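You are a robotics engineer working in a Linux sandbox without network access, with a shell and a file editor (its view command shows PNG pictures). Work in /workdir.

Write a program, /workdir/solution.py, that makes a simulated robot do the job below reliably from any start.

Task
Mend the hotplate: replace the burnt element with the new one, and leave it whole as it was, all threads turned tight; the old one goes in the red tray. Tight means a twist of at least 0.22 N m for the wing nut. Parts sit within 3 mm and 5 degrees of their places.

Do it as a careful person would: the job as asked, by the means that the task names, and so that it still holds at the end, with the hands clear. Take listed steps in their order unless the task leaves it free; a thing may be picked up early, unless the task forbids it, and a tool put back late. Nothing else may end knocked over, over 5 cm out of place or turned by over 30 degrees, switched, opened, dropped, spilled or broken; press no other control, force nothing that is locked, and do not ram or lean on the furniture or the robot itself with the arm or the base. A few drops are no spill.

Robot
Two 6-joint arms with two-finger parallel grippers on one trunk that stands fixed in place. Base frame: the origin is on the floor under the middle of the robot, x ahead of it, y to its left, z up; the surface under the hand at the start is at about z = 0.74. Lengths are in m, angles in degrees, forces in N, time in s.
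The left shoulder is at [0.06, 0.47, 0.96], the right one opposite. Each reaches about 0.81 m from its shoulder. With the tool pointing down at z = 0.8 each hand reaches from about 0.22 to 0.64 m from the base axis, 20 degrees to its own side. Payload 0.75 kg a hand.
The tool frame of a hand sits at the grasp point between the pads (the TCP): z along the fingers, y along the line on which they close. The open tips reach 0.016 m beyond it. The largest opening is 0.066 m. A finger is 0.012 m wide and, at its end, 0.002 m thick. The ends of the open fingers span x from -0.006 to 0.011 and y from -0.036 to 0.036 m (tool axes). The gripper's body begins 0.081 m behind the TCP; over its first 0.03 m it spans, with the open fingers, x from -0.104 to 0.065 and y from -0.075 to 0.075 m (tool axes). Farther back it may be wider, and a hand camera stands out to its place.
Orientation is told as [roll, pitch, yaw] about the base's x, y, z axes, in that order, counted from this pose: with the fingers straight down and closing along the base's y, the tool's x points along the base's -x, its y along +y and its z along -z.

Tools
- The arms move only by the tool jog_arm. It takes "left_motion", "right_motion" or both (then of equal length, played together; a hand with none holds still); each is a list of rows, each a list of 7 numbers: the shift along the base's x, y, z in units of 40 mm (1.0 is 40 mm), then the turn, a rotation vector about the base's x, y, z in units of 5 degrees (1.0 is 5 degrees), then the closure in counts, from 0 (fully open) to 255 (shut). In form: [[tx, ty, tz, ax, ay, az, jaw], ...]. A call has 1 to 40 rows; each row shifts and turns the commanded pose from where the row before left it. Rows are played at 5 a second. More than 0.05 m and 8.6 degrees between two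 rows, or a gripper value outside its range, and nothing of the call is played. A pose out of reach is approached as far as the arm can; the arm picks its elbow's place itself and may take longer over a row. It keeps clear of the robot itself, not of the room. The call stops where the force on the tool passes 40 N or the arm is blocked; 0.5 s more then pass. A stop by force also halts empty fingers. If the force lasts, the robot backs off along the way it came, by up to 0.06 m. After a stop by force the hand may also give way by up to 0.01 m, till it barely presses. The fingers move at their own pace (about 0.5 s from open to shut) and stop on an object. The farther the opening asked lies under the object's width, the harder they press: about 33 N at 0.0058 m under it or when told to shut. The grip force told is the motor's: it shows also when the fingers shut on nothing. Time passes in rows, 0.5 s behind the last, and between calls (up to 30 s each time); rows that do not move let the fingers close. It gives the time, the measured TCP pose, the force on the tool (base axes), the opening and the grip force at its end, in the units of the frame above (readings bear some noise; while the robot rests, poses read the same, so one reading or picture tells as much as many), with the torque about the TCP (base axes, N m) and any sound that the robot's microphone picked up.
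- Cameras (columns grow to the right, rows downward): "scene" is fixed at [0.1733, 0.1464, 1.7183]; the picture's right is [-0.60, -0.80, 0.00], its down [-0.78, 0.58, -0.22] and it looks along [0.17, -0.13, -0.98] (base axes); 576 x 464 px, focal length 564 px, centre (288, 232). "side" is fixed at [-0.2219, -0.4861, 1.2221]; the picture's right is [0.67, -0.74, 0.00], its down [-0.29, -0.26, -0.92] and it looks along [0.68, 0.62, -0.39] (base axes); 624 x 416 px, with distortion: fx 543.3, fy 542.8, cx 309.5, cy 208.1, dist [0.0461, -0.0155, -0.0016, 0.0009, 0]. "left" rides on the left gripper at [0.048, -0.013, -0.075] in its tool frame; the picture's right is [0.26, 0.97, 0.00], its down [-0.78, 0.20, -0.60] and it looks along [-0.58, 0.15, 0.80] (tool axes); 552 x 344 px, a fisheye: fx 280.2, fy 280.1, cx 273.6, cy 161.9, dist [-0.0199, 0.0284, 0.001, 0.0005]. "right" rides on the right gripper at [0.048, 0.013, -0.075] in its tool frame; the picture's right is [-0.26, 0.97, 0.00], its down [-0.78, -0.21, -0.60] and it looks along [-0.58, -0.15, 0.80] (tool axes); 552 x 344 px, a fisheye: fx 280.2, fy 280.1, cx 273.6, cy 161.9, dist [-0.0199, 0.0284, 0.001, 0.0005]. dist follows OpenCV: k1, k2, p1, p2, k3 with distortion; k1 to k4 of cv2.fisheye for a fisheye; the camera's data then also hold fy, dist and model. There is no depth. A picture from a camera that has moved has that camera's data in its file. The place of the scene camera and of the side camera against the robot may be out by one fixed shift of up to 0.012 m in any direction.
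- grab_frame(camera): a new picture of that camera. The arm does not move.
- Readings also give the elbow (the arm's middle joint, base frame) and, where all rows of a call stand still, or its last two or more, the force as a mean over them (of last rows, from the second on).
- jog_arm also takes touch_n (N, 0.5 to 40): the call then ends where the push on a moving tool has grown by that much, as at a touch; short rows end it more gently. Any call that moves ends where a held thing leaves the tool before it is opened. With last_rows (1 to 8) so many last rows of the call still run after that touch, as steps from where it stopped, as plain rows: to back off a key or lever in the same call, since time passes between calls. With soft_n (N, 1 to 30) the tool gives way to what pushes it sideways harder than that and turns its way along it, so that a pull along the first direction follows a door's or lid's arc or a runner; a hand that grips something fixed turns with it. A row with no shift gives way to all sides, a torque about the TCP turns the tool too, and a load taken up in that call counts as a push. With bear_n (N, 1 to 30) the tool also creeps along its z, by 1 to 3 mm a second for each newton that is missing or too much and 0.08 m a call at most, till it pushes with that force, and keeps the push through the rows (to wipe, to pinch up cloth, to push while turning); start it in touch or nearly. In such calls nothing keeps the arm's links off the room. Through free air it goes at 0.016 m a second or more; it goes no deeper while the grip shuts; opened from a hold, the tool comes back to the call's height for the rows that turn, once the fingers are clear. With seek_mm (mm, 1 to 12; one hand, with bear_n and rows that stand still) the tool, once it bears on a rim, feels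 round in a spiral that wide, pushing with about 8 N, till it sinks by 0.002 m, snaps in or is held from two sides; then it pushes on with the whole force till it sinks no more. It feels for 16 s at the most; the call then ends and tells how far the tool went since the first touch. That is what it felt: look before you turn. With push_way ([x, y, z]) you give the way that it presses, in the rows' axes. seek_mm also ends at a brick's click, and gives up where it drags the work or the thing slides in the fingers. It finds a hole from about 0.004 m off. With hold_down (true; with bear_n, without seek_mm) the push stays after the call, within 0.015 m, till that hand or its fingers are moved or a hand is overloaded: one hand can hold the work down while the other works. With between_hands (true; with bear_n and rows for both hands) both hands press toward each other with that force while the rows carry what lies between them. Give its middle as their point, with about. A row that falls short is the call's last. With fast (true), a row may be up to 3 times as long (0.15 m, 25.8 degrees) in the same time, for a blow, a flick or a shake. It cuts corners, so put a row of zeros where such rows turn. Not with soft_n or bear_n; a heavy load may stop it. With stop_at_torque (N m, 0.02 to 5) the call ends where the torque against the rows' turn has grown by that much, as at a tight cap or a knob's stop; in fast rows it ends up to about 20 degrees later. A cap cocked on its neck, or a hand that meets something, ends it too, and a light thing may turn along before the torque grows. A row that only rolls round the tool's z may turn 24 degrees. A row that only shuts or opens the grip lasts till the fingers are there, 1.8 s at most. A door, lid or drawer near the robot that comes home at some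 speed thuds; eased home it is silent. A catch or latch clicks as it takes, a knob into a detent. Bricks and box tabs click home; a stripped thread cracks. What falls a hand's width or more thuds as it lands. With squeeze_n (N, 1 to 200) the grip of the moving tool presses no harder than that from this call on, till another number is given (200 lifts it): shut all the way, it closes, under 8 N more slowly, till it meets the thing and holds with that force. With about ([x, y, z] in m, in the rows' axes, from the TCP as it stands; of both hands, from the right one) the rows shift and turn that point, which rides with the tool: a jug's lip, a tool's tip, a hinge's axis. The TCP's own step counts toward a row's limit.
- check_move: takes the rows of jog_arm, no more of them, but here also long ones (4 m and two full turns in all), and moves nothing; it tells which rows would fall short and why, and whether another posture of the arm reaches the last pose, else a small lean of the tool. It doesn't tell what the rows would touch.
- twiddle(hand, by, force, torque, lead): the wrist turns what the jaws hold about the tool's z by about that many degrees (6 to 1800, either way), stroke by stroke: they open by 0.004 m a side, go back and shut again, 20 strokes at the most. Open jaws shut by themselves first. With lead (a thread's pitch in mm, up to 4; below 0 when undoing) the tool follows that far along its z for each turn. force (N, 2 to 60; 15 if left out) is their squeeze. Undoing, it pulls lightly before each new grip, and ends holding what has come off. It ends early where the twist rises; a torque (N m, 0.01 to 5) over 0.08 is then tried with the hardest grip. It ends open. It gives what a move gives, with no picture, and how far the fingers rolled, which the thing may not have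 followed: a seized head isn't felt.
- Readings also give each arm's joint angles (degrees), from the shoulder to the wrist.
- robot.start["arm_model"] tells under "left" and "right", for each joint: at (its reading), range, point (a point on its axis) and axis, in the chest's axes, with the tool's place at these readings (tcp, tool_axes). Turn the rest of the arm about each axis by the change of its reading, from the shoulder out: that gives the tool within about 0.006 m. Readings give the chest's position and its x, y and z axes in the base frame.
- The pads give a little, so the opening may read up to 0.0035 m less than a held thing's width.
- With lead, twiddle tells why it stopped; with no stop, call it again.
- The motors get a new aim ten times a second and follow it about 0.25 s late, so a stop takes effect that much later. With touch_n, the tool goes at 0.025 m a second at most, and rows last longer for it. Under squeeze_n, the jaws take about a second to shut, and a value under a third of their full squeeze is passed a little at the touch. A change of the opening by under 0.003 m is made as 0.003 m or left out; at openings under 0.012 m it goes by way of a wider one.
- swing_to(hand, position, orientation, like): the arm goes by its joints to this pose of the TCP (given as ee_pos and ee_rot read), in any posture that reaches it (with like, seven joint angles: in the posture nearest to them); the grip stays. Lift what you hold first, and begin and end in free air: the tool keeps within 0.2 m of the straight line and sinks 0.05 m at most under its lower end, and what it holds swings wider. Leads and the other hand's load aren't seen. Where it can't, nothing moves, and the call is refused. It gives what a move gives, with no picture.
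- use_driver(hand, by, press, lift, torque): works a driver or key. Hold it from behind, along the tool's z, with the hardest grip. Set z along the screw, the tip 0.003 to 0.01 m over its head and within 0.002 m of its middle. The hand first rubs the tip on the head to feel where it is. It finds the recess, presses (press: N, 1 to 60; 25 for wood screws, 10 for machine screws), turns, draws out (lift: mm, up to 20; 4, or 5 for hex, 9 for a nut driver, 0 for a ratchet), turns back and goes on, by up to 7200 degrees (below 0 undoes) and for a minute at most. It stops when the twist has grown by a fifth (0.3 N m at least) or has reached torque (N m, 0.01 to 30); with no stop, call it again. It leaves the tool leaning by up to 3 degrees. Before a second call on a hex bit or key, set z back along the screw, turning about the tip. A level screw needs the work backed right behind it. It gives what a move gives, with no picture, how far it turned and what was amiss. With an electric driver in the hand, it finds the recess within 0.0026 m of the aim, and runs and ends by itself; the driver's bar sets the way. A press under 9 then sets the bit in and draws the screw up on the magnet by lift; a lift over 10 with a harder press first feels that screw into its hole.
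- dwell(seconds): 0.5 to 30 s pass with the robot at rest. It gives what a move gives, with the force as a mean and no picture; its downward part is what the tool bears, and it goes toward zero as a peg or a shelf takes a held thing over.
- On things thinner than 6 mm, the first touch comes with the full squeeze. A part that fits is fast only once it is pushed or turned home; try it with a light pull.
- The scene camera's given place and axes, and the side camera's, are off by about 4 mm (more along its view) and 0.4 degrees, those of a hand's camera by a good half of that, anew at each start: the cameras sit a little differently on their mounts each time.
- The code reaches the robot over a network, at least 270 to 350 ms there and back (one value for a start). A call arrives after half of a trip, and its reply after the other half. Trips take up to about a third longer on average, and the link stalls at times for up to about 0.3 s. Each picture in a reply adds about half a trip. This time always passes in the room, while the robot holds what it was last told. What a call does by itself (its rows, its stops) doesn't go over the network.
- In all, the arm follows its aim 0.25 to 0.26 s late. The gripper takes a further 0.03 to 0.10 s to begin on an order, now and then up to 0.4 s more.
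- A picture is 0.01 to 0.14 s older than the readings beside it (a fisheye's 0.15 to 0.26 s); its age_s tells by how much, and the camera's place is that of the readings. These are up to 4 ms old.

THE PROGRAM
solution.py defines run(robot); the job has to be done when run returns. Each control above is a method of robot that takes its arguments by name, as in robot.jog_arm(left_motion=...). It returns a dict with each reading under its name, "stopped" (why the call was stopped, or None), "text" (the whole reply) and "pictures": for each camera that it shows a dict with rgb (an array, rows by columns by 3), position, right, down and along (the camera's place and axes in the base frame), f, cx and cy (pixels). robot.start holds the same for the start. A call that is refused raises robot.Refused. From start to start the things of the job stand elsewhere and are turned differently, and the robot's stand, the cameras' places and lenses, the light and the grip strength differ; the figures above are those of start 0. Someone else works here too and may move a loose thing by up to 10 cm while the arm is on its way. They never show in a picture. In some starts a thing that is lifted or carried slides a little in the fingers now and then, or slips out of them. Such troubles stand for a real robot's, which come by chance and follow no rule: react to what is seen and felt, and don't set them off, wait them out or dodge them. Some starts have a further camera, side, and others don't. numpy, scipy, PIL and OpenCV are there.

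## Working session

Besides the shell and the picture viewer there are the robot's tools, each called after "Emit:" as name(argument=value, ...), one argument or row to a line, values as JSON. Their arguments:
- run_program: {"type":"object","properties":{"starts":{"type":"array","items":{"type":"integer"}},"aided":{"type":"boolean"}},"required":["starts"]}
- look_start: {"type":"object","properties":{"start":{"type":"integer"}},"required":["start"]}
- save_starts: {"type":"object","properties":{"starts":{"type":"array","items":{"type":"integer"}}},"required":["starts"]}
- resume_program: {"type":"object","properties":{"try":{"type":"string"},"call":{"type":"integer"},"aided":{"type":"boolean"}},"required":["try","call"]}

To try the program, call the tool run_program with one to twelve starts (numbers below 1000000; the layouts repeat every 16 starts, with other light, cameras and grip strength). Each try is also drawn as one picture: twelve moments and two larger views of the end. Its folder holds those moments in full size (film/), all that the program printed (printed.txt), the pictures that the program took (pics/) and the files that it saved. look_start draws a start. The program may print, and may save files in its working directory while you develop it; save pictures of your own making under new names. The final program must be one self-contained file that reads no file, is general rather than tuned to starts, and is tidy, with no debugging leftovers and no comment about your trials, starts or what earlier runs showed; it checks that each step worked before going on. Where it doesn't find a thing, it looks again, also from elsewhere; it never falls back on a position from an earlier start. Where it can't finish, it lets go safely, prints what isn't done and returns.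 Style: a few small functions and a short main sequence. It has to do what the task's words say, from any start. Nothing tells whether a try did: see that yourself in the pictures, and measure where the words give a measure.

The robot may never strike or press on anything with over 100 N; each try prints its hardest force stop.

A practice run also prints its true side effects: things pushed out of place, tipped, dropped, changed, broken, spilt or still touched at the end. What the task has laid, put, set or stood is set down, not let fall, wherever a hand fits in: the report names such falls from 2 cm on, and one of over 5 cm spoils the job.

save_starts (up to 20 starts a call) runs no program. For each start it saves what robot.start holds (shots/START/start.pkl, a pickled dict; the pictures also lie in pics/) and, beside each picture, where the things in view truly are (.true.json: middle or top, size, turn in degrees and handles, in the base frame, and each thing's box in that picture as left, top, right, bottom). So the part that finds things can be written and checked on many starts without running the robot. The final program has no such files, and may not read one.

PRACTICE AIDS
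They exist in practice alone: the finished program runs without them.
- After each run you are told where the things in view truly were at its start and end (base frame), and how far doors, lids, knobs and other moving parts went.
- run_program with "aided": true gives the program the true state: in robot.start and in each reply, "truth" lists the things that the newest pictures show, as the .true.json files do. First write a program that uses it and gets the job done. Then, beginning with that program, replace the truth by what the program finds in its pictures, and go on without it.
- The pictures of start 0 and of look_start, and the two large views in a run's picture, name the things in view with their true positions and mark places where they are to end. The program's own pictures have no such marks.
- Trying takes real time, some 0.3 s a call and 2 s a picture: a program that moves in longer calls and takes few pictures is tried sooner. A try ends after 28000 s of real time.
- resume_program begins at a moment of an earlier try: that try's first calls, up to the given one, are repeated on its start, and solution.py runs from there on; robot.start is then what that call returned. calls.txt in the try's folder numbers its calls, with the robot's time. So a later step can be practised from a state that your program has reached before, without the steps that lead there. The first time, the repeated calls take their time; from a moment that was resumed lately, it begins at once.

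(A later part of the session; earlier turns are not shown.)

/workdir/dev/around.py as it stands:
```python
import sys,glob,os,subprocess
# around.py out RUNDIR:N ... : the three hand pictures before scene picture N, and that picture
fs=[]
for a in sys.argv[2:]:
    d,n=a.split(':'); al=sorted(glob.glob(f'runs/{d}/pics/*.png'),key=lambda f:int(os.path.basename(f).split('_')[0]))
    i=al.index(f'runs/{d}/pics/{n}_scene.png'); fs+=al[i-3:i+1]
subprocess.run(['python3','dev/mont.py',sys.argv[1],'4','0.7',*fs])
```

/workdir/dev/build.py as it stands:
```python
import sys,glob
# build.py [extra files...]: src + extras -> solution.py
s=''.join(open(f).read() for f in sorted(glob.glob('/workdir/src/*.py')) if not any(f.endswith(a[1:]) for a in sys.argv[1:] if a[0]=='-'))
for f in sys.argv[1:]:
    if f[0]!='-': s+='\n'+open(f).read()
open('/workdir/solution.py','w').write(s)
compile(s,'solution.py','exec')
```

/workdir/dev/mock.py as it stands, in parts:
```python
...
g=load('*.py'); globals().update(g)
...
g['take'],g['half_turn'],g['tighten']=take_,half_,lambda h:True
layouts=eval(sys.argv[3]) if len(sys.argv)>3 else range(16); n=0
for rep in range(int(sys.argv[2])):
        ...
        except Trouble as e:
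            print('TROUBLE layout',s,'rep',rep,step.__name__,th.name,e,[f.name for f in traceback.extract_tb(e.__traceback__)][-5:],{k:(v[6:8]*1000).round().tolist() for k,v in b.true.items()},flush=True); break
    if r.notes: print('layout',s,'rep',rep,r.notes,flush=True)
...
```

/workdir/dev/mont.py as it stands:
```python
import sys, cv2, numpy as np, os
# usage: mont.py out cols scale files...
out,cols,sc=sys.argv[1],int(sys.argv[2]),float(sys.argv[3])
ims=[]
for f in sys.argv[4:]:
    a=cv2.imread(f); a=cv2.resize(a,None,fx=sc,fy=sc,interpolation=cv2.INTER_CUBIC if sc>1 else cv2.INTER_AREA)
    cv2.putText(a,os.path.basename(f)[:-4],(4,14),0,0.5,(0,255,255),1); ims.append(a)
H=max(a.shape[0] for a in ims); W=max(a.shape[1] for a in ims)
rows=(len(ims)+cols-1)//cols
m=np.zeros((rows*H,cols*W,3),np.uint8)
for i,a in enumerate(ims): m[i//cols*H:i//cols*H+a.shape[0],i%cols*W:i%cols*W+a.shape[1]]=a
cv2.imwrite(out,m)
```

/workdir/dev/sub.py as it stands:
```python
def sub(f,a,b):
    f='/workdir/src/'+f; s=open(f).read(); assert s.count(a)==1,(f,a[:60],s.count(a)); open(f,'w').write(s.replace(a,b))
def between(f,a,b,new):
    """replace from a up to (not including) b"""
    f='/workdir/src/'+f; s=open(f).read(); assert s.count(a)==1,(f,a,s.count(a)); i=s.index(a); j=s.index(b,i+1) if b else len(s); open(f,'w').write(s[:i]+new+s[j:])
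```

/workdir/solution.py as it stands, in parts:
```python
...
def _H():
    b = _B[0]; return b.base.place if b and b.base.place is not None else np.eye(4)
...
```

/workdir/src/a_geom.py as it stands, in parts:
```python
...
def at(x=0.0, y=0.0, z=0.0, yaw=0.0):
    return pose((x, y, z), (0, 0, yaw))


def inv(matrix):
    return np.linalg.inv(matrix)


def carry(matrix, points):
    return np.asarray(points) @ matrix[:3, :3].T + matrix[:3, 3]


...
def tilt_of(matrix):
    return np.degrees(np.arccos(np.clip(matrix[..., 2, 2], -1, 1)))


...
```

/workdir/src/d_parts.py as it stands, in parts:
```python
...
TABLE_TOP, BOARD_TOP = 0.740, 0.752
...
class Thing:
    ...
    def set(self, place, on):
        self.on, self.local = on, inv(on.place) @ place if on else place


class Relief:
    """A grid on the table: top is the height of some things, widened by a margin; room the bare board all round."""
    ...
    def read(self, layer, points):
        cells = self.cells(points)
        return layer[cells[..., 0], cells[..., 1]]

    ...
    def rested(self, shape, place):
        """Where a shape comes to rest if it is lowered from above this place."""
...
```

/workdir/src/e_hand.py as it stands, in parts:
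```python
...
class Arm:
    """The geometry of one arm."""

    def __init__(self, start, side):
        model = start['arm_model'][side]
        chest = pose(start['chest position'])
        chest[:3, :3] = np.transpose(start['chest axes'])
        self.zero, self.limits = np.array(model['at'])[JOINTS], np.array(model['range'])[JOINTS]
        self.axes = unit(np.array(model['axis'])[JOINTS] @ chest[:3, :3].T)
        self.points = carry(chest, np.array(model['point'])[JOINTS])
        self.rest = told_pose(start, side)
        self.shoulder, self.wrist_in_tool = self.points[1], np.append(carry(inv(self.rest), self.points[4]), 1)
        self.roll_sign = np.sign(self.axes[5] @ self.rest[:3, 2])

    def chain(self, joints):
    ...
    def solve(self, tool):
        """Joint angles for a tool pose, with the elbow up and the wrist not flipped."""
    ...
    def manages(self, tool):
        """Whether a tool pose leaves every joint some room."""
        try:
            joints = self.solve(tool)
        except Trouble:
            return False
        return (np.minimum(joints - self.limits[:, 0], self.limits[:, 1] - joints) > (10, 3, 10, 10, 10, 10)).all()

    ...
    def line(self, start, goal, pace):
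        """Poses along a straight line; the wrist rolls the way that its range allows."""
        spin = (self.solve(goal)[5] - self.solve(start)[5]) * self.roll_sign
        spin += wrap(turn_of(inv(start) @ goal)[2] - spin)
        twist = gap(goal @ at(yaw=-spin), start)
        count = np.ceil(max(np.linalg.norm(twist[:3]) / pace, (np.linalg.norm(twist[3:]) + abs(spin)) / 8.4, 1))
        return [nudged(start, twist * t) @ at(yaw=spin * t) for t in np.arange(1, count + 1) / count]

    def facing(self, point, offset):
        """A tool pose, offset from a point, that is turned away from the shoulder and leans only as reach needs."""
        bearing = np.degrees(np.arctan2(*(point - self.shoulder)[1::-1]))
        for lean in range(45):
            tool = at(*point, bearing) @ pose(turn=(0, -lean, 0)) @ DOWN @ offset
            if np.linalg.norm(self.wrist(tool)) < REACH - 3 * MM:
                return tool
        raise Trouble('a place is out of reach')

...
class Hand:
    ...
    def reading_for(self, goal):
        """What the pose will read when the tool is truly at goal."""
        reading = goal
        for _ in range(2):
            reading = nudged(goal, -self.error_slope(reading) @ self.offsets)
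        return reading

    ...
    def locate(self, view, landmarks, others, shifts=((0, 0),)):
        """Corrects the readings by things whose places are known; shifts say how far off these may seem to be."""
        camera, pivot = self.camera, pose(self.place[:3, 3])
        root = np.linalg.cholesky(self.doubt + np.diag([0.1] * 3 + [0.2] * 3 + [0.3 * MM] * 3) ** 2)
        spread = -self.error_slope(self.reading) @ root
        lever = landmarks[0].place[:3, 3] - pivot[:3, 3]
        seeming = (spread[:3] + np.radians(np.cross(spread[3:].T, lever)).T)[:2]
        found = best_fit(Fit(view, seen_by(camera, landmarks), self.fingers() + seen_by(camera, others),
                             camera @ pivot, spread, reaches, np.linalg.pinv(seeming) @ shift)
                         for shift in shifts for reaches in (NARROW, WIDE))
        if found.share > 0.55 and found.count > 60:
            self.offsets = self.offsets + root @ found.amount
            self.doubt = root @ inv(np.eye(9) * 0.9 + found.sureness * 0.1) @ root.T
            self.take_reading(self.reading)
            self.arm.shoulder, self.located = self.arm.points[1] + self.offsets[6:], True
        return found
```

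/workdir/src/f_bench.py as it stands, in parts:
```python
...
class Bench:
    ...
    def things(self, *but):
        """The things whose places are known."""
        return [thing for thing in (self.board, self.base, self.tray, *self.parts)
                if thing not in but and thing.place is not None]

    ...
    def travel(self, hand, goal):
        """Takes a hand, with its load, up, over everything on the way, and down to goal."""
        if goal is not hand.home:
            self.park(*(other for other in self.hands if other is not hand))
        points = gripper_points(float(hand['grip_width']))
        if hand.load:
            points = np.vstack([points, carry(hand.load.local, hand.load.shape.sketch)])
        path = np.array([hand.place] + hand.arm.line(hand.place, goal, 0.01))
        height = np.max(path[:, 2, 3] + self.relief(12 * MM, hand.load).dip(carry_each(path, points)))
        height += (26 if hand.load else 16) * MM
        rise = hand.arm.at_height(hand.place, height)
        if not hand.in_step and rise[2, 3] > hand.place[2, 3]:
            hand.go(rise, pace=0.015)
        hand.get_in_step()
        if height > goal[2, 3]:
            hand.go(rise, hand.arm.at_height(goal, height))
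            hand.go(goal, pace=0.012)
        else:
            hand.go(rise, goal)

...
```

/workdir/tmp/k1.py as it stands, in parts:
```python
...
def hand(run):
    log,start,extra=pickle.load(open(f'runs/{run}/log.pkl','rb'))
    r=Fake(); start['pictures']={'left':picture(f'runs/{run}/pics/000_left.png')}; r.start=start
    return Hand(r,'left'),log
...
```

```bash
cd /workdir && python3 - <<'E'
import sys; sys.path.insert(0,'dev')
from sub import sub
sub('e_hand.py','''    """The geometry of one arm."""
''','''    """The geometry of one arm. Its joints are worked out in the frame of its readings; true poses lie a shift away."""
''')
sub('e_hand.py','''        self.shoulder, self.wrist_in_tool = self.points[1], np.append(carry(inv(self.rest), self.points[4]), 1)
        self.roll_sign = np.sign(self.axes[5] @ self.rest[:3, 2])
''','''        self.shift, self.wrist_in_tool = np.zeros(3), np.append(carry(inv(self.rest), self.points[4]), 1)
        self.roll_sign = np.sign(self.axes[5] @ self.rest[:3, 2])

    @property
    def shoulder(self):
        return self.points[1] + self.shift

    def unshifted(self, tool):
        return at(*-self.shift) @ tool
''')
sub('e_hand.py','''        """Whether a tool pose leaves every joint some room."""
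        try:
            joints = self.solve(tool)''','''        """Whether a true tool pose leaves every joint some room."""
        try:
            joints = self.solve(self.unshifted(tool))''')
sub('e_hand.py','''    def facing(self, point, offset):''','''    def path(self, start, goal):
        """The true poses, close together, on the line from one to another."""
        start, goal = self.unshifted(start), self.unshifted(goal)
        return at(*self.shift) @ np.array([start] + self.line(start, goal, 0.01))

    def facing(self, point, offset):''')
sub('e_hand.py','''        reading = goal
        for _ in range(2):''','''        reading = self.arm.unshifted(goal)
        for _ in range(2):''')
sub('e_hand.py','self.arm.shoulder, self.located = self.arm.points[1] + self.offsets[6:], True','self.arm.shift, self.located = self.offsets[6:], True')
sub('f_bench.py','path = np.array([hand.place] + hand.arm.line(hand.place, goal, 0.01))','path = hand.arm.path(hand.place, goal)')
E
grep -n "\.solve(\|\.slope(\|\.line(\|error_slope(" src/*.py | grep -v linalg | cut -c1-170
(OMP_NUM_THREADS=1 python3 dev/mock.py 1 8 "[9,10]" > tmp/k0.txt 2>&1; OMP_NUM_THREADS=1 python3 dev/mock.py 2 9 > tmp/k1.txt 2>&1) & OMP_NUM_THREADS=1 python3 dev/mock.py 3 10 > tmp/k2.txt 2>&1; wait; cat tmp/k0.txt tmp/k1.txt tmp/k2.txt | cut -c1-220 | head -60
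```

```text
src/e_hand.py:74:            joints = self.solve(self.unshifted(tool))
src/e_hand.py:80:        return self.chain(self.solve(tool))[1]
src/e_hand.py:89:        spin = (self.solve(goal)[5] - self.solve(start)[5]) * self.roll_sign
src/e_hand.py:98:        return at(*self.shift) @ np.array([start] + self.line(start, goal, 0.01))
src/e_hand.py:177:    def error_slope(self, tool):
src/e_hand.py:179:        return np.hstack([self.arm.slope(tool), np.eye(6)[:, :3]])
src/e_hand.py:182:        self.reading, self.place = reading, nudged(reading, self.error_slope(reading) @ self.offsets)
src/e_hand.py:188:            reading = nudged(goal, -self.error_slope(reading) @ self.offsets)
src/e_hand.py:193:        return nudged(reading, self.arm.slope(reading) @ (self.arm.lag(reading, way) + self.bias))
src/e_hand.py:240:        ways = np.clip(np.diff([self.arm.solve(reading) for reading in readings], axis=0) / 0.3, -1, 1)
src/e_hand.py:242:        stopped = self.play([row for ends in zip(commands, commands[1:]) for row in self.arm.line(*ends, pace)])
src/e_hand.py:248:        slope = self.arm.slope(self.reading)
src/e_hand.py:255:        slope = self.arm.slope(self.reading)
src/e_hand.py:258:        return self.play(self.arm.line(self.command, command, 8 * MM))
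src/e_hand.py:267:            turns, before = self.turns_for(miss, not aligned), self.arm.solve(self.reading)
src/e_hand.py:273:            short = turns - wrap(self.arm.solve(self.reading) - before)
src/e_hand.py:295:        self.play(self.arm.line(self.command, self.aim(self.reading, 0), 8 * MM))
src/e_hand.py:331:        spread = -self.error_slope(self.reading) @ root
Still running in the background as job /tmp/bash_jobs.1000/2b134108b06f (pid 10423).
```

```bash
cd /workdir; cat tmp/k0.txt tmp/k1.txt tmp/k2.txt | cut -c1-220 | head -60
```

```text
jobs 16
jobs 144
jobs 160
```

```bash
cd /workdir && python3 - <<'E'
s=open('dev/mock.py').read()
s=s.replace("layouts=eval(",'''_move=g['move']
def move_(bench,thing,goals,onto=None,dislike=0.):
    if thing.on is None and rng.uniform()<.6:
        keep=thing.place; ground=Relief(bench.things(thing)); el='element' in thing.name
        for _ in range(20):
            a,d=rng.uniform(0,6.283),rng.uniform(.04,.10)
            p=ground.rested(thing.shape,at(d*np.cos(a),d*np.sin(a),.05)@keep); tops=ground.read(ground.top,carry(p,thing.shape.filled))
            if tops.max()>BOARD_TOP+(.017 if el else .001) or tilt_of(p)>(14 if el else 2) or ground.read(ground.top,carry(p,thing.shape.middle))<.75: continue
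            thing.set(p,None); bench.moved=p[:2,3].round(3); break
    return _move(bench,thing,goals,onto,dislike)
g['move']=move_
layouts=eval(''').replace("flush=True); break","getattr(b,'moved',''),flush=True); break")
open('dev/mock2.py','w').write(s)
E
(OMP_NUM_THREADS=1 python3 dev/mock2.py 4 3 > tmp/k3.txt 2>&1 &) ; OMP_NUM_THREADS=1 timeout 570 python3 dev/mock2.py 5 3 > tmp/k4.txt 2>&1; cat tmp/k3.txt tmp/k4.txt | cut -c1-240 | head -40; python3 dev/build.py dev/log.py dev/trace.py
```

```text
TROUBLE layout 6 rep 0 put_in new element no hand can bring the new element to its place ['<module>', 'put_in', 'move_', 'move', 'next_leg'] {'left': [13.0, -12.0], 'right': [-4.0, -2.0]} [0.507 0.002]
TROUBLE layout 11 rep 1 put_in cover no hand can bring the cover to its place ['<module>', 'put_in', 'move_', 'move', 'next_leg'] {'left': [1.0, -11.0], 'right': [-6.0, -20.0]} [0.192 0.324]
TROUBLE layout 6 rep 2 put_in new element no hand can bring the new element to its place ['<module>', 'put_in', 'move_', 'move', 'next_leg'] {'left': [11.0, -3.0], 'right': [17.0, 9.0]} [ 0.524 -0.051]
TROUBLE layout 12 rep 2 put_in new element no hand can bring the new element to its place ['<module>', 'put_in', 'move_', 'move', 'next_leg'] {'left': [3.0, 20.0], 'right': [-5.0, 14.0]} [0.578 0.01 ]
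jobs 48
layout 15 rep 0 {'body': 0.019}
TROUBLE layout 6 rep 1 put_in new element no hand can bring the new element to its place ['<module>', 'put_in', 'move_', 'move', 'next_leg'] {'left': [23.0, -1.0], 'right': [20.0, 8.0]} [ 0.527 -0.079]
TROUBLE layout 12 rep 1 put_in new element no hand can bring the new element to its place ['<module>', 'put_in', 'move_', 'move', 'next_leg'] {'left': [-2.0, -17.0], 'right': [-10.0, -17.0]} [ 0.541 -0.075]
jobs 48
```

Emit:
run_program(
  starts=[329],
  aided=true,
)

```text
start 329: the program ran to its end; ended at 1496 s after 794 calls; force stops 0; side effects: none; picture: runs/033_start329/film.png
truly, at the start (base frame, m): new element middle [0.439, -0.14, 0.774], turned -90.0 degrees; plate cover middle [0.44, 0.08, 0.808], turned -90.0 degrees; wing nut middle [0.44, 0.148, 0.806], turned -90.0 degrees; wing nut middle [0.44, 0.012, 0.806], turned -90.0 degrees; burnt element middle [0.409, 0.08, 0.788], turned -90.0 degrees; hot tray top [0.42, -0.287, 0.756], turned -90.0 degrees; red tray middle [0.42, -0.287, 0.767], turned -90.0 degrees; hotplate middle [0.42, 0.08, 0.783], turned -90.0 degrees; repair board middle [0.4, 0.08, 0.754], turned -90.0 degrees
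truly, at the end (base frame, m): new element middle [0.408, 0.081, 0.788], turned -90.0 degrees; plate cover middle [0.439, 0.081, 0.808], turned -90.0 degrees; wing nut middle [0.438, 0.149, 0.806], turned -114.0 degrees; wing nut middle [0.439, 0.013, 0.806], turned -173.0 degrees; burnt element middle [0.42, -0.285, 0.768], turned -90.0 degrees; hot tray top [0.42, -0.287, 0.756], turned -90.0 degrees; red tray middle [0.42, -0.287, 0.767], turned -90.0 degrees
LEFT UNDONE [] real 1815s cpu 50s
```

```bash
cd /workdir && python3 dev/build.py && md5sum solution.py && awk '{ if (length>120) print NR": too long" }' solution.py; grep -c "truth\|_H()\|checkpoint" solution.py; rm -rf src_old6; cp -r src src_old6
```

```text
e92308be35cff071233d9995e7328ccb  solution.py
0
```

Emit:
run_program(
  starts=[412,413,414,415,416,417,418,419,422,425,426,427],
)

```text
start 412: the program ran to its end; ended at 1472 s after 790 calls; force stops 0; side effects: none; picture: runs/034_start412/film.png
truly, at the start (base frame, m): new element middle [0.498, -0.012, 0.774], turned 175.0 degrees; plate cover middle [0.49, 0.18, 0.808], turned -90.0 degrees; wing nut middle [0.49, 0.248, 0.806], turned -90.0 degrees; wing nut middle [0.49, 0.112, 0.806], turned -90.0 degrees; burnt element middle [0.459, 0.18, 0.788], turned -90.0 degrees; hot tray top [0.47, -0.187, 0.756], turned -90.0 degrees; hotplate middle [0.47, 0.18, 0.783], turned -90.0 degrees; repair board middle [0.45, 0.18, 0.754], turned -90.0 degrees; red tray middle [0.47, -0.187, 0.767], turned -90.0 degrees; hotplate leaflet middle [0.747, 0.098, 0.873], turned -89.0 degrees
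truly, at the end (base frame, m): new element middle [0.461, 0.179, 0.788], turned -90.0 degrees; plate cover middle [0.492, 0.179, 0.808], turned -90.0 degrees; wing nut middle [0.492, 0.247, 0.806], turned -114.0 degrees; wing nut middle [0.491, 0.111, 0.806], turned -172.0 degrees; burnt element middle [0.471, -0.186, 0.768], turned -90.0 degrees; hot tray top [0.471, -0.187, 0.756], turned -90.0 degrees; repair board middle [0.451, 0.18, 0.754], turned -90.0 degrees; hotplate middle [0.472, 0.179, 0.783], turned -90.0 degrees; red tray middle [0.471, -0.187, 0.767], turned -90.0 degrees

start 413: the program ran to its end; ended at 1651 s after 897 calls; force stops 0; side effects: none; picture: runs/034_start413/film.png
truly, at the start (base frame, m): new element middle [0.389, -0.14, 0.774], turned -90.0 degrees; plate cover middle [0.39, 0.08, 0.808], turned -90.0 degrees; wing nut middle [0.39, 0.148, 0.806], turned -90.0 degrees; wing nut middle [0.39, 0.012, 0.806], turned -90.0 degrees; burnt element middle [0.359, 0.08, 0.788], turned -90.0 degrees; hot tray top [0.37, -0.287, 0.756], turned -90.0 degrees; hotplate middle [0.37, 0.08, 0.783], turned -90.0 degrees; red tray middle [0.37, -0.287, 0.767], turned -90.0 degrees; repair board middle [0.35, 0.08, 0.754], turned -90.0 degrees; hotplate leaflet middle [0.669, 0.06, 0.873], turned -94.0 degrees
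truly, at the end (base frame, m): new element middle [0.36, 0.081, 0.788], turned -89.0 degrees; plate cover middle [0.391, 0.08, 0.808], turned -90.0 degrees; wing nut middle [0.39, 0.148, 0.806], turned -172.0 degrees; wing nut middle [0.391, 0.012, 0.806], turned -176.0 degrees; burnt element middle [0.371, -0.286, 0.768], turned 90.0 degrees; hot tray top [0.371, -0.287, 0.756], turned -90.0 degrees; red tray middle [0.371, -0.287, 0.767], turned -90.0 degrees; hotplate middle [0.371, 0.08, 0.783], turned -90.0 degrees; repair board middle [0.351, 0.08, 0.754], turned -90.0 degrees

start 414: the program ran to its end; ended at 1377 s after 751 calls; force stops 0; side effects: none; picture: runs/034_start414/film.png
truly, at the start (base frame, m): new element middle [0.439, 0.01, 0.774], turned -90.0 degrees; plate cover middle [0.44, 0.23, 0.808], turned -90.0 degrees; wing nut middle [0.44, 0.298, 0.806], turned -90.0 degrees; wing nut middle [0.44, 0.162, 0.806], turned -90.0 degrees; burnt element middle [0.409, 0.23, 0.788], turned -90.0 degrees; hot tray top [0.42, -0.137, 0.756], turned -90.0 degrees; red tray middle [0.42, -0.137, 0.767], turned -90.0 degrees; hotplate middle [0.42, 0.23, 0.783], turned -90.0 degrees; repair board middle [0.4, 0.23, 0.754], turned -90.0 degrees
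truly, at the end (base frame, m): new element middle [0.41, 0.23, 0.788], turned -90.0 degrees; plate cover middle [0.441, 0.229, 0.808], turned -90.0 degrees; wing nut middle [0.441, 0.298, 0.806], turned -139.0 degrees; wing nut middle [0.441, 0.162, 0.806], turned -132.0 degrees; burnt element middle [0.422, -0.136, 0.768], turned 90.0 degrees; hot tray top [0.421, -0.137, 0.756], turned -90.0 degrees; hotplate middle [0.421, 0.23, 0.783], turned -90.0 degrees; repair board middle [0.401, 0.23, 0.754], turned -90.0 degrees; red tray middle [0.421, -0.137, 0.767], turned -90.0 degrees

start 415: the program ran to its end; ended at 1571 s after 824 calls; force stops 0; side effects: none; picture: runs/034_start415/film.png
truly, at the start (base frame, m): new element middle [0.342, -0.097, 0.772], turned -94.0 degrees; plate cover middle [0.44, 0.13, 0.808], turned -90.0 degrees; wing nut middle [0.44, 0.198, 0.806], turned -90.0 degrees; wing nut middle [0.44, 0.062, 0.806], turned -90.0 degrees; burnt element middle [0.409, 0.13, 0.788], turned -90.0 degrees; hot tray top [0.42, -0.237, 0.756], turned -90.0 degrees; hotplate middle [0.42, 0.13, 0.783], turned -90.0 degrees; red tray middle [0.42, -0.237, 0.767], turned -90.0 degrees; repair board middle [0.4, 0.13, 0.754], turned -90.0 degrees; hotplate leaflet middle [0.697, 0.055, 0.873], turned -89.0 degrees
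truly, at the end (base frame, m): new element middle [0.41, 0.129, 0.788], turned -90.0 degrees; plate cover middle [0.441, 0.13, 0.808], turned -90.0 degrees; wing nut middle [0.441, 0.198, 0.806], turned -118.0 degrees; wing nut middle [0.441, 0.062, 0.806], turned -128.0 degrees; burnt element middle [0.421, -0.238, 0.768], turned -90.0 degrees; hot tray top [0.421, -0.237, 0.756], turned -90.0 degrees; red tray middle [0.421, -0.237, 0.767], turned -90.0 degrees; hotplate middle [0.421, 0.13, 0.783], turned -90.0 degrees; repair board middle [0.401, 0.13, 0.754], turned -90.0 degrees

start 416: the program ran to its end; ended at 1382 s after 761 calls; force stops 0; side effects: none; picture: runs/034_start416/film.png
truly, at the start (base frame, m): new element middle [0.373, -0.037, 0.774], turned -80.0 degrees; plate cover middle [0.39, 0.18, 0.808], turned -90.0 degrees; wing nut middle [0.39, 0.248, 0.806], turned -90.0 degrees; wing nut middle [0.39, 0.112, 0.806], turned -90.0 degrees; burnt element middle [0.359, 0.18, 0.788], turned -90.0 degrees; hot tray top [0.37, -0.187, 0.756], turned -90.0 degrees; hotplate middle [0.37, 0.18, 0.783], turned -90.0 degrees; red tray middle [0.37, -0.187, 0.767], turned -90.0 degrees; repair board middle [0.35, 0.18, 0.754], turned -90.0 degrees; hotplate leaflet middle [0.648, 0.064, 0.873], turned -91.0 degrees
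truly, at the end (base frame, m): new element middle [0.359, 0.181, 0.788], turned -90.0 degrees; plate cover middle [0.391, 0.18, 0.808], turned -90.0 degrees; wing nut middle [0.39, 0.248, 0.806], turned -129.0 degrees; wing nut middle [0.39, 0.112, 0.806], turned -112.0 degrees; burnt element middle [0.371, -0.187, 0.768], turned -90.0 degrees; hot tray top [0.37, -0.187, 0.756], turned -90.0 degrees; red tray middle [0.37, -0.187, 0.767], turned -90.0 degrees; hotplate middle [0.37, 0.18, 0.783], turned -90.0 degrees; repair board middle [0.35, 0.18, 0.754], turned -90.0 degrees

start 417: the program ran to its end; ended at 1437 s after 778 calls; force stops 0; side effects: none; picture: runs/034_start417/film.png
truly, at the start (base frame, m): new element middle [0.389, -0.09, 0.774], turned -90.0 degrees; plate cover middle [0.39, 0.13, 0.808], turned -90.0 degrees; wing nut middle [0.39, 0.198, 0.806], turned -90.0 degrees; wing nut middle [0.39, 0.062, 0.806], turned -90.0 degrees; burnt element middle [0.359, 0.13, 0.788], turned -90.0 degrees; hot tray top [0.37, -0.237, 0.756], turned -90.0 degrees; hotplate middle [0.37, 0.13, 0.783], turned -90.0 degrees; red tray middle [0.37, -0.237, 0.767], turned -90.0 degrees; repair board middle [0.35, 0.13, 0.754], turned -90.0 degrees; hotplate leaflet middle [0.677, 0.077, 0.873], turned -94.0 degrees
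truly, at the end (base frame, m): new element middle [0.357, 0.132, 0.788], turned -89.0 degrees; plate cover middle [0.388, 0.132, 0.808], turned -90.0 degrees; wing nut middle [0.387, 0.2, 0.806], turned -127.0 degrees; wing nut middle [0.388, 0.064, 0.806], turned -109.0 degrees; burnt element middle [0.371, -0.235, 0.768], turned -89.0 degrees; hot tray top [0.37, -0.236, 0.756], turned -90.0 degrees; red tray middle [0.37, -0.236, 0.767], turned -90.0 degrees; hotplate middle [0.368, 0.132, 0.783], turned -89.0 degrees; repair board middle [0.35, 0.131, 0.754], turned -90.0 degrees

start 418: the program ran to its end; ended at 1477 s after 797 calls; force stops 0; side effects: none; picture: runs/034_start418/film.png
truly, at the start (base frame, m): new element middle [0.355, 0.017, 0.774], turned -74.0 degrees; plate cover middle [0.39, 0.23, 0.808], turned -90.0 degrees; wing nut middle [0.39, 0.298, 0.806], turned -90.0 degrees; wing nut middle [0.39, 0.162, 0.806], turned -90.0 degrees; burnt element middle [0.359, 0.23, 0.788], turned -90.0 degrees; hot tray top [0.37, -0.137, 0.756], turned -90.0 degrees; red tray middle [0.37, -0.137, 0.767], turned -90.0 degrees; hotplate middle [0.37, 0.23, 0.783], turned -90.0 degrees; repair board middle [0.35, 0.23, 0.754], turned -90.0 degrees; hotplate leaflet middle [0.667, 0.219, 0.873], turned -91.0 degrees
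truly, at the end (base frame, m): new element middle [0.358, 0.231, 0.788], turned -91.0 degrees; plate cover middle [0.39, 0.231, 0.808], turned -91.0 degrees; wing nut middle [0.39, 0.299, 0.806], turned -114.0 degrees; wing nut middle [0.388, 0.163, 0.806], turned -150.0 degrees; burnt element middle [0.37, -0.136, 0.768], turned -90.0 degrees; hot tray top [0.37, -0.137, 0.756], turned -90.0 degrees; hotplate middle [0.369, 0.231, 0.783], turned -91.0 degrees; repair board middle [0.35, 0.23, 0.754], turned -90.0 degrees; red tray middle [0.37, -0.137, 0.767], turned -90.0 degrees

start 419: the program ran to its end; ended at 1454 s after 789 calls; force stops 0; side effects: none; picture: runs/034_start419/film.png
truly, at the start (base frame, m): new element middle [0.389, -0.04, 0.774], turned -90.0 degrees; plate cover middle [0.39, 0.18, 0.808], turned -90.0 degrees; wing nut middle [0.39, 0.248, 0.806], turned -90.0 degrees; wing nut middle [0.39, 0.112, 0.806], turned -90.0 degrees; burnt element middle [0.359, 0.18, 0.788], turned -90.0 degrees; hot tray top [0.37, -0.187, 0.756], turned -90.0 degrees; red tray middle [0.37, -0.187, 0.767], turned -90.0 degrees; hotplate middle [0.37, 0.18, 0.783], turned -90.0 degrees; repair board middle [0.35, 0.18, 0.754], turned -90.0 degrees; hotplate leaflet middle [0.66, 0.099, 0.873], turned -92.0 degrees
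truly, at the end (base frame, m): new element middle [0.36, 0.18, 0.788], turned -90.0 degrees; plate cover middle [0.391, 0.179, 0.808], turned -90.0 degrees; wing nut middle [0.391, 0.248, 0.806], turned -126.0 degrees; wing nut middle [0.39, 0.112, 0.806], turned -128.0 degrees; burnt element middle [0.37, -0.187, 0.768], turned -90.0 degrees; hot tray top [0.371, -0.187, 0.756], turned -90.0 degrees; red tray middle [0.371, -0.187, 0.767], turned -90.0 degrees; hotplate middle [0.37, 0.18, 0.783], turned -90.0 degrees; repair board middle [0.351, 0.18, 0.754], turned -90.0 degrees
Trouble: the left camera does not see the cover.

start 422: the program ran to its end; ended at 1506 s after 806 calls; force stops 0; side effects: none; picture: runs/034_start422/film.png
truly, at the start (base frame, m): new element middle [0.471, -0.05, 0.771], turned 104.0 degrees; plate cover middle [0.44, 0.13, 0.808], turned -90.0 degrees; wing nut middle [0.44, 0.198, 0.806], turned -90.0 degrees; wing nut middle [0.44, 0.062, 0.806], turned -90.0 degrees; burnt element middle [0.409, 0.13, 0.788], turned -90.0 degrees; hot tray top [0.42, -0.237, 0.756], turned -90.0 degrees; hotplate middle [0.42, 0.13, 0.783], turned -90.0 degrees; repair board middle [0.4, 0.13, 0.754], turned -90.0 degrees; red tray middle [0.42, -0.237, 0.767], turned -90.0 degrees; hotplate leaflet middle [0.711, 0.135, 0.873], turned -87.0 degrees
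truly, at the end (base frame, m): new element middle [0.408, 0.131, 0.788], turned -90.0 degrees; plate cover middle [0.44, 0.132, 0.808], turned -90.0 degrees; wing nut middle [0.439, 0.199, 0.806], turned 31.0 degrees; wing nut middle [0.439, 0.063, 0.806], turned -126.0 degrees; burnt element middle [0.419, -0.236, 0.768], turned -90.0 degrees; hot tray top [0.42, -0.237, 0.756], turned -90.0 degrees; red tray middle [0.42, -0.237, 0.767], turned -90.0 degrees; hotplate middle [0.419, 0.131, 0.783], turned -90.0 degrees; repair board middle [0.4, 0.13, 0.754], turned -90.0 degrees
Trouble: the burnt element slipped out of the fingers.

start 425: the program ran to its end; ended at 1633 s after 878 calls; force stops 0; side effects: none; picture: runs/034_start425/film.png
truly, at the start (base frame, m): new element middle [0.439, -0.14, 0.774], turned -90.0 degrees; plate cover middle [0.44, 0.08, 0.808], turned -90.0 degrees; wing nut middle [0.44, 0.148, 0.806], turned -90.0 degrees; wing nut middle [0.44, 0.012, 0.806], turned -90.0 degrees; burnt element middle [0.409, 0.08, 0.788], turned -90.0 degrees; hot tray top [0.42, -0.287, 0.756], turned -90.0 degrees; hotplate middle [0.42, 0.08, 0.783], turned -90.0 degrees; repair board middle [0.4, 0.08, 0.754], turned -90.0 degrees; red tray middle [0.42, -0.287, 0.767], turned -90.0 degrees; hotplate leaflet middle [0.72, 0.038, 0.873], turned -81.0 degrees
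truly, at the end (base frame, m): new element middle [0.41, 0.079, 0.788], turned -90.0 degrees; plate cover middle [0.441, 0.079, 0.808], turned -90.0 degrees; wing nut middle [0.441, 0.147, 0.806], turned -128.0 degrees; wing nut middle [0.44, 0.011, 0.806], turned -8.0 degrees; burnt element middle [0.419, -0.286, 0.768], turned -90.0 degrees; hot tray top [0.421, -0.287, 0.756], turned -90.0 degrees; red tray middle [0.421, -0.287, 0.767], turned -90.0 degrees; hotplate middle [0.421, 0.08, 0.783], turned -90.0 degrees; repair board middle [0.401, 0.08, 0.754], turned -90.0 degrees
Trouble: the left wing nut has moved.

start 426: the program ran to its end; ended at 1569 s after 845 calls; force stops 0; side effects: none; picture: runs/034_start426/film.png
truly, at the start (base frame, m): new element middle [0.353, -0.092, 0.77], turned -77.0 degrees; plate cover middle [0.44, 0.08, 0.808], turned -90.0 degrees; wing nut middle [0.44, 0.148, 0.806], turned -90.0 degrees; wing nut middle [0.44, 0.012, 0.806], turned -90.0 degrees; burnt element middle [0.409, 0.08, 0.788], turned -90.0 degrees; hot tray top [0.42, -0.287, 0.756], turned -90.0 degrees; red tray middle [0.42, -0.287, 0.767], turned -90.0 degrees; hotplate middle [0.42, 0.08, 0.783], turned -90.0 degrees; repair board middle [0.4, 0.08, 0.754], turned -90.0 degrees; hotplate leaflet middle [0.688, -0.023, 0.873], turned -89.0 degrees
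truly, at the end (base frame, m): new element middle [0.408, 0.081, 0.788], turned -90.0 degrees; plate cover middle [0.439, 0.082, 0.808], turned -90.0 degrees; wing nut middle [0.439, 0.149, 0.806], turned -174.0 degrees; wing nut middle [0.439, 0.013, 0.806], turned -125.0 degrees; burnt element middle [0.421, -0.286, 0.768], turned -90.0 degrees; hot tray top [0.42, -0.287, 0.756], turned -90.0 degrees; red tray middle [0.42, -0.287, 0.767], turned -90.0 degrees; hotplate middle [0.419, 0.081, 0.783], turned -90.0 degrees; repair board middle [0.4, 0.08, 0.754], turned -90.0 degrees
Trouble: the cover slipped out of the fingers.
Trouble: the left camera does not see the cover.

start 427: the program ran to its end; ended at 1527 s after 808 calls; force stops 0; side effects: none; picture: runs/034_start427/film.png
truly, at the start (base frame, m): new element middle [0.389, -0.19, 0.774], turned -90.0 degrees; plate cover middle [0.39, 0.03, 0.808], turned -90.0 degrees; wing nut middle [0.39, 0.098, 0.806], turned -90.0 degrees; wing nut middle [0.39, -0.038, 0.806], turned -90.0 degrees; burnt element middle [0.359, 0.03, 0.788], turned -90.0 degrees; hot tray top [0.37, -0.337, 0.756], turned -90.0 degrees; hotplate middle [0.37, 0.03, 0.783], turned -90.0 degrees; repair board middle [0.35, 0.03, 0.754], turned -90.0 degrees; red tray middle [0.37, -0.337, 0.767], turned -90.0 degrees; hotplate leaflet middle [0.662, -0.021, 0.873], turned -93.0 degrees
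truly, at the end (base frame, m): new element middle [0.36, 0.029, 0.788], turned -91.0 degrees; plate cover middle [0.391, 0.029, 0.808], turned -90.0 degrees; wing nut middle [0.391, 0.098, 0.806], turned -113.0 degrees; wing nut middle [0.391, -0.038, 0.806], turned -67.0 degrees; burnt element middle [0.371, -0.336, 0.768], turned -90.0 degrees; hot tray top [0.371, -0.337, 0.756], turned -90.0 degrees; red tray middle [0.371, -0.337, 0.767], turned -90.0 degrees
Trouble: the cover slipped out of the fingers.
Trouble: the right wing nut slipped out of the fingers.
Trouble: the right camera does not see the right wing nut.
```

```bash
cd /workdir; fs=""; for s in 412 413 414 415 416 417 418 419 422 425 426 427; do f=$(ls runs/034_start$s/pics/*_scene.png | sort -t/ -k4 -n | tail -1); cp $f tmp/$s.png; fs="$fs tmp/$s.png"; done; python3 dev/mont.py tmp/end34.png 4 0.7 $fs; for s in 419 422 425 426 427; do echo -n "$s: "; ls runs/034_start$s/pics | grep "scene.png" | tr '\n' ' '; echo; done
```

```text
419: 000_scene.png 012_scene.png 491_scene.png 854_scene.png 
422: 000_scene.png 012_scene.png 397_scene.png 871_scene.png 
425: 000_scene.png 011_scene.png 598_scene.png 943_scene.png 
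426: 000_scene.png 011_scene.png 543_scene.png 558_scene.png 909_scene.png 
427: 000_scene.png 011_scene.png 488_scene.png 705_scene.png 717_scene.png 871_scene.png 
```

View /workdir/tmp/end34.png

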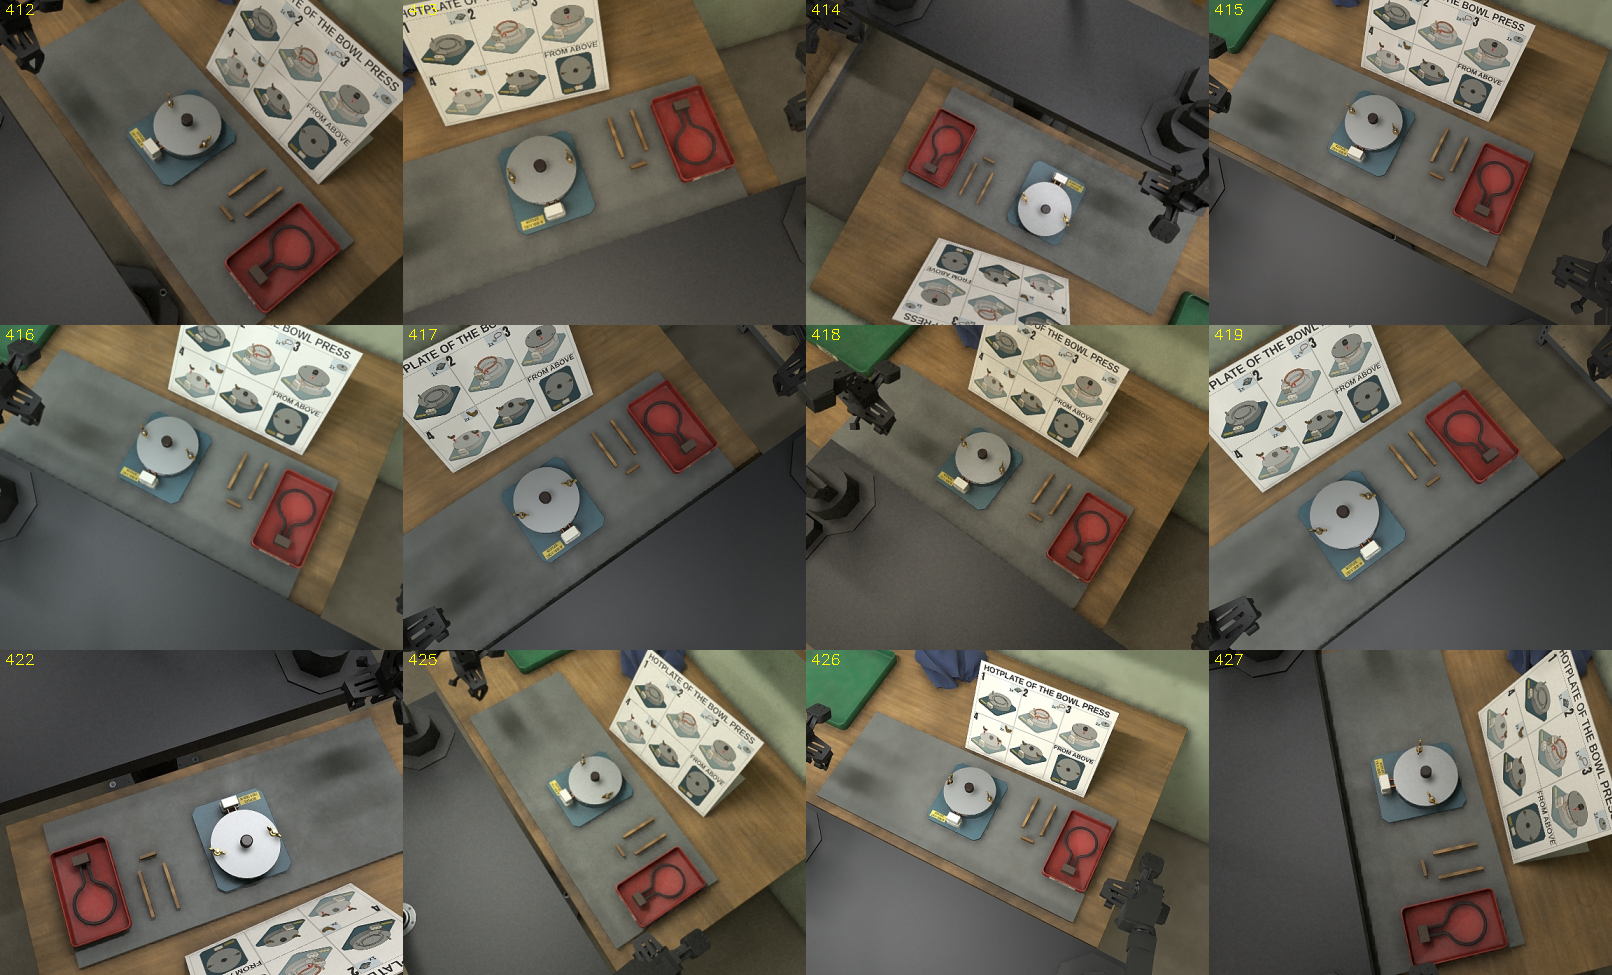

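```bash
cd /workdir && sed -i "s/'4','0.7'/'4','0.55'/" dev/around.py && python3 dev/around.py tmp/tr34.png 034_start419:491 034_start422:397 034_start425:598 034_start426:558 034_start427:717
```

```text
(no output)
```

View /workdir/tmp/tr34.png

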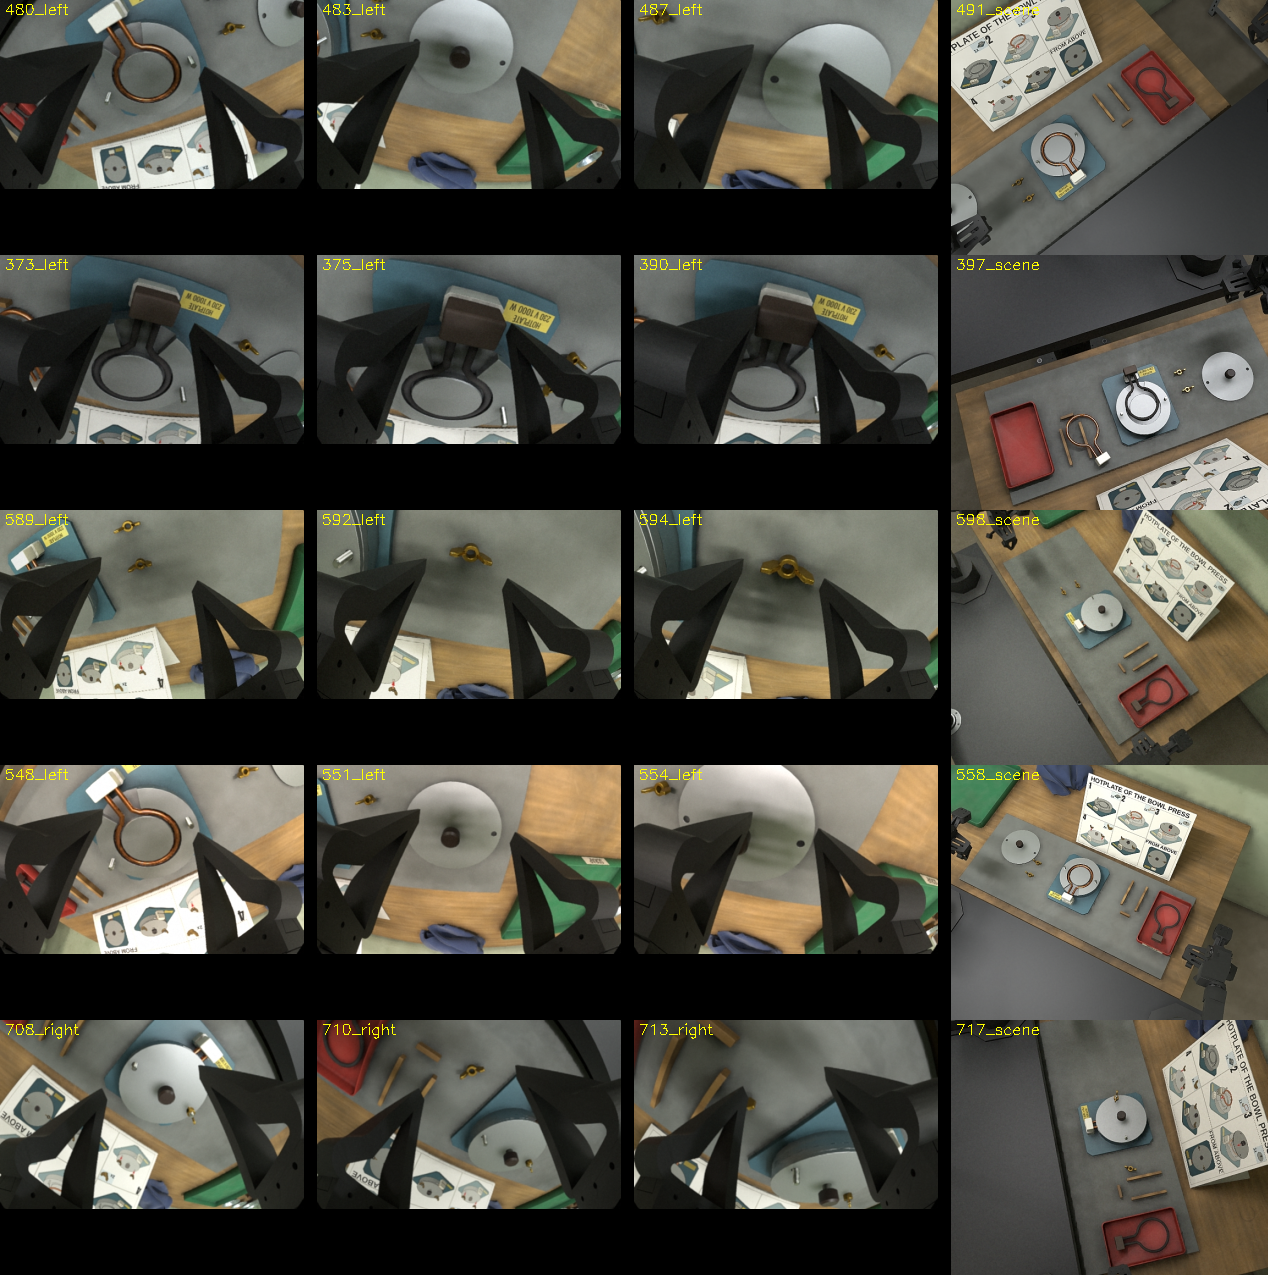

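```bash
cd /workdir && md5sum solution.py && wc -l solution.py && ls
```

```text
e92308be35cff071233d9995e7328ccb  solution.py
1537 solution.py
dev
pics
runs
shots
solution.py
src
src_old1
src_old2
src_old3
src_old4
src_old5
src_old6
start0
tmp
```

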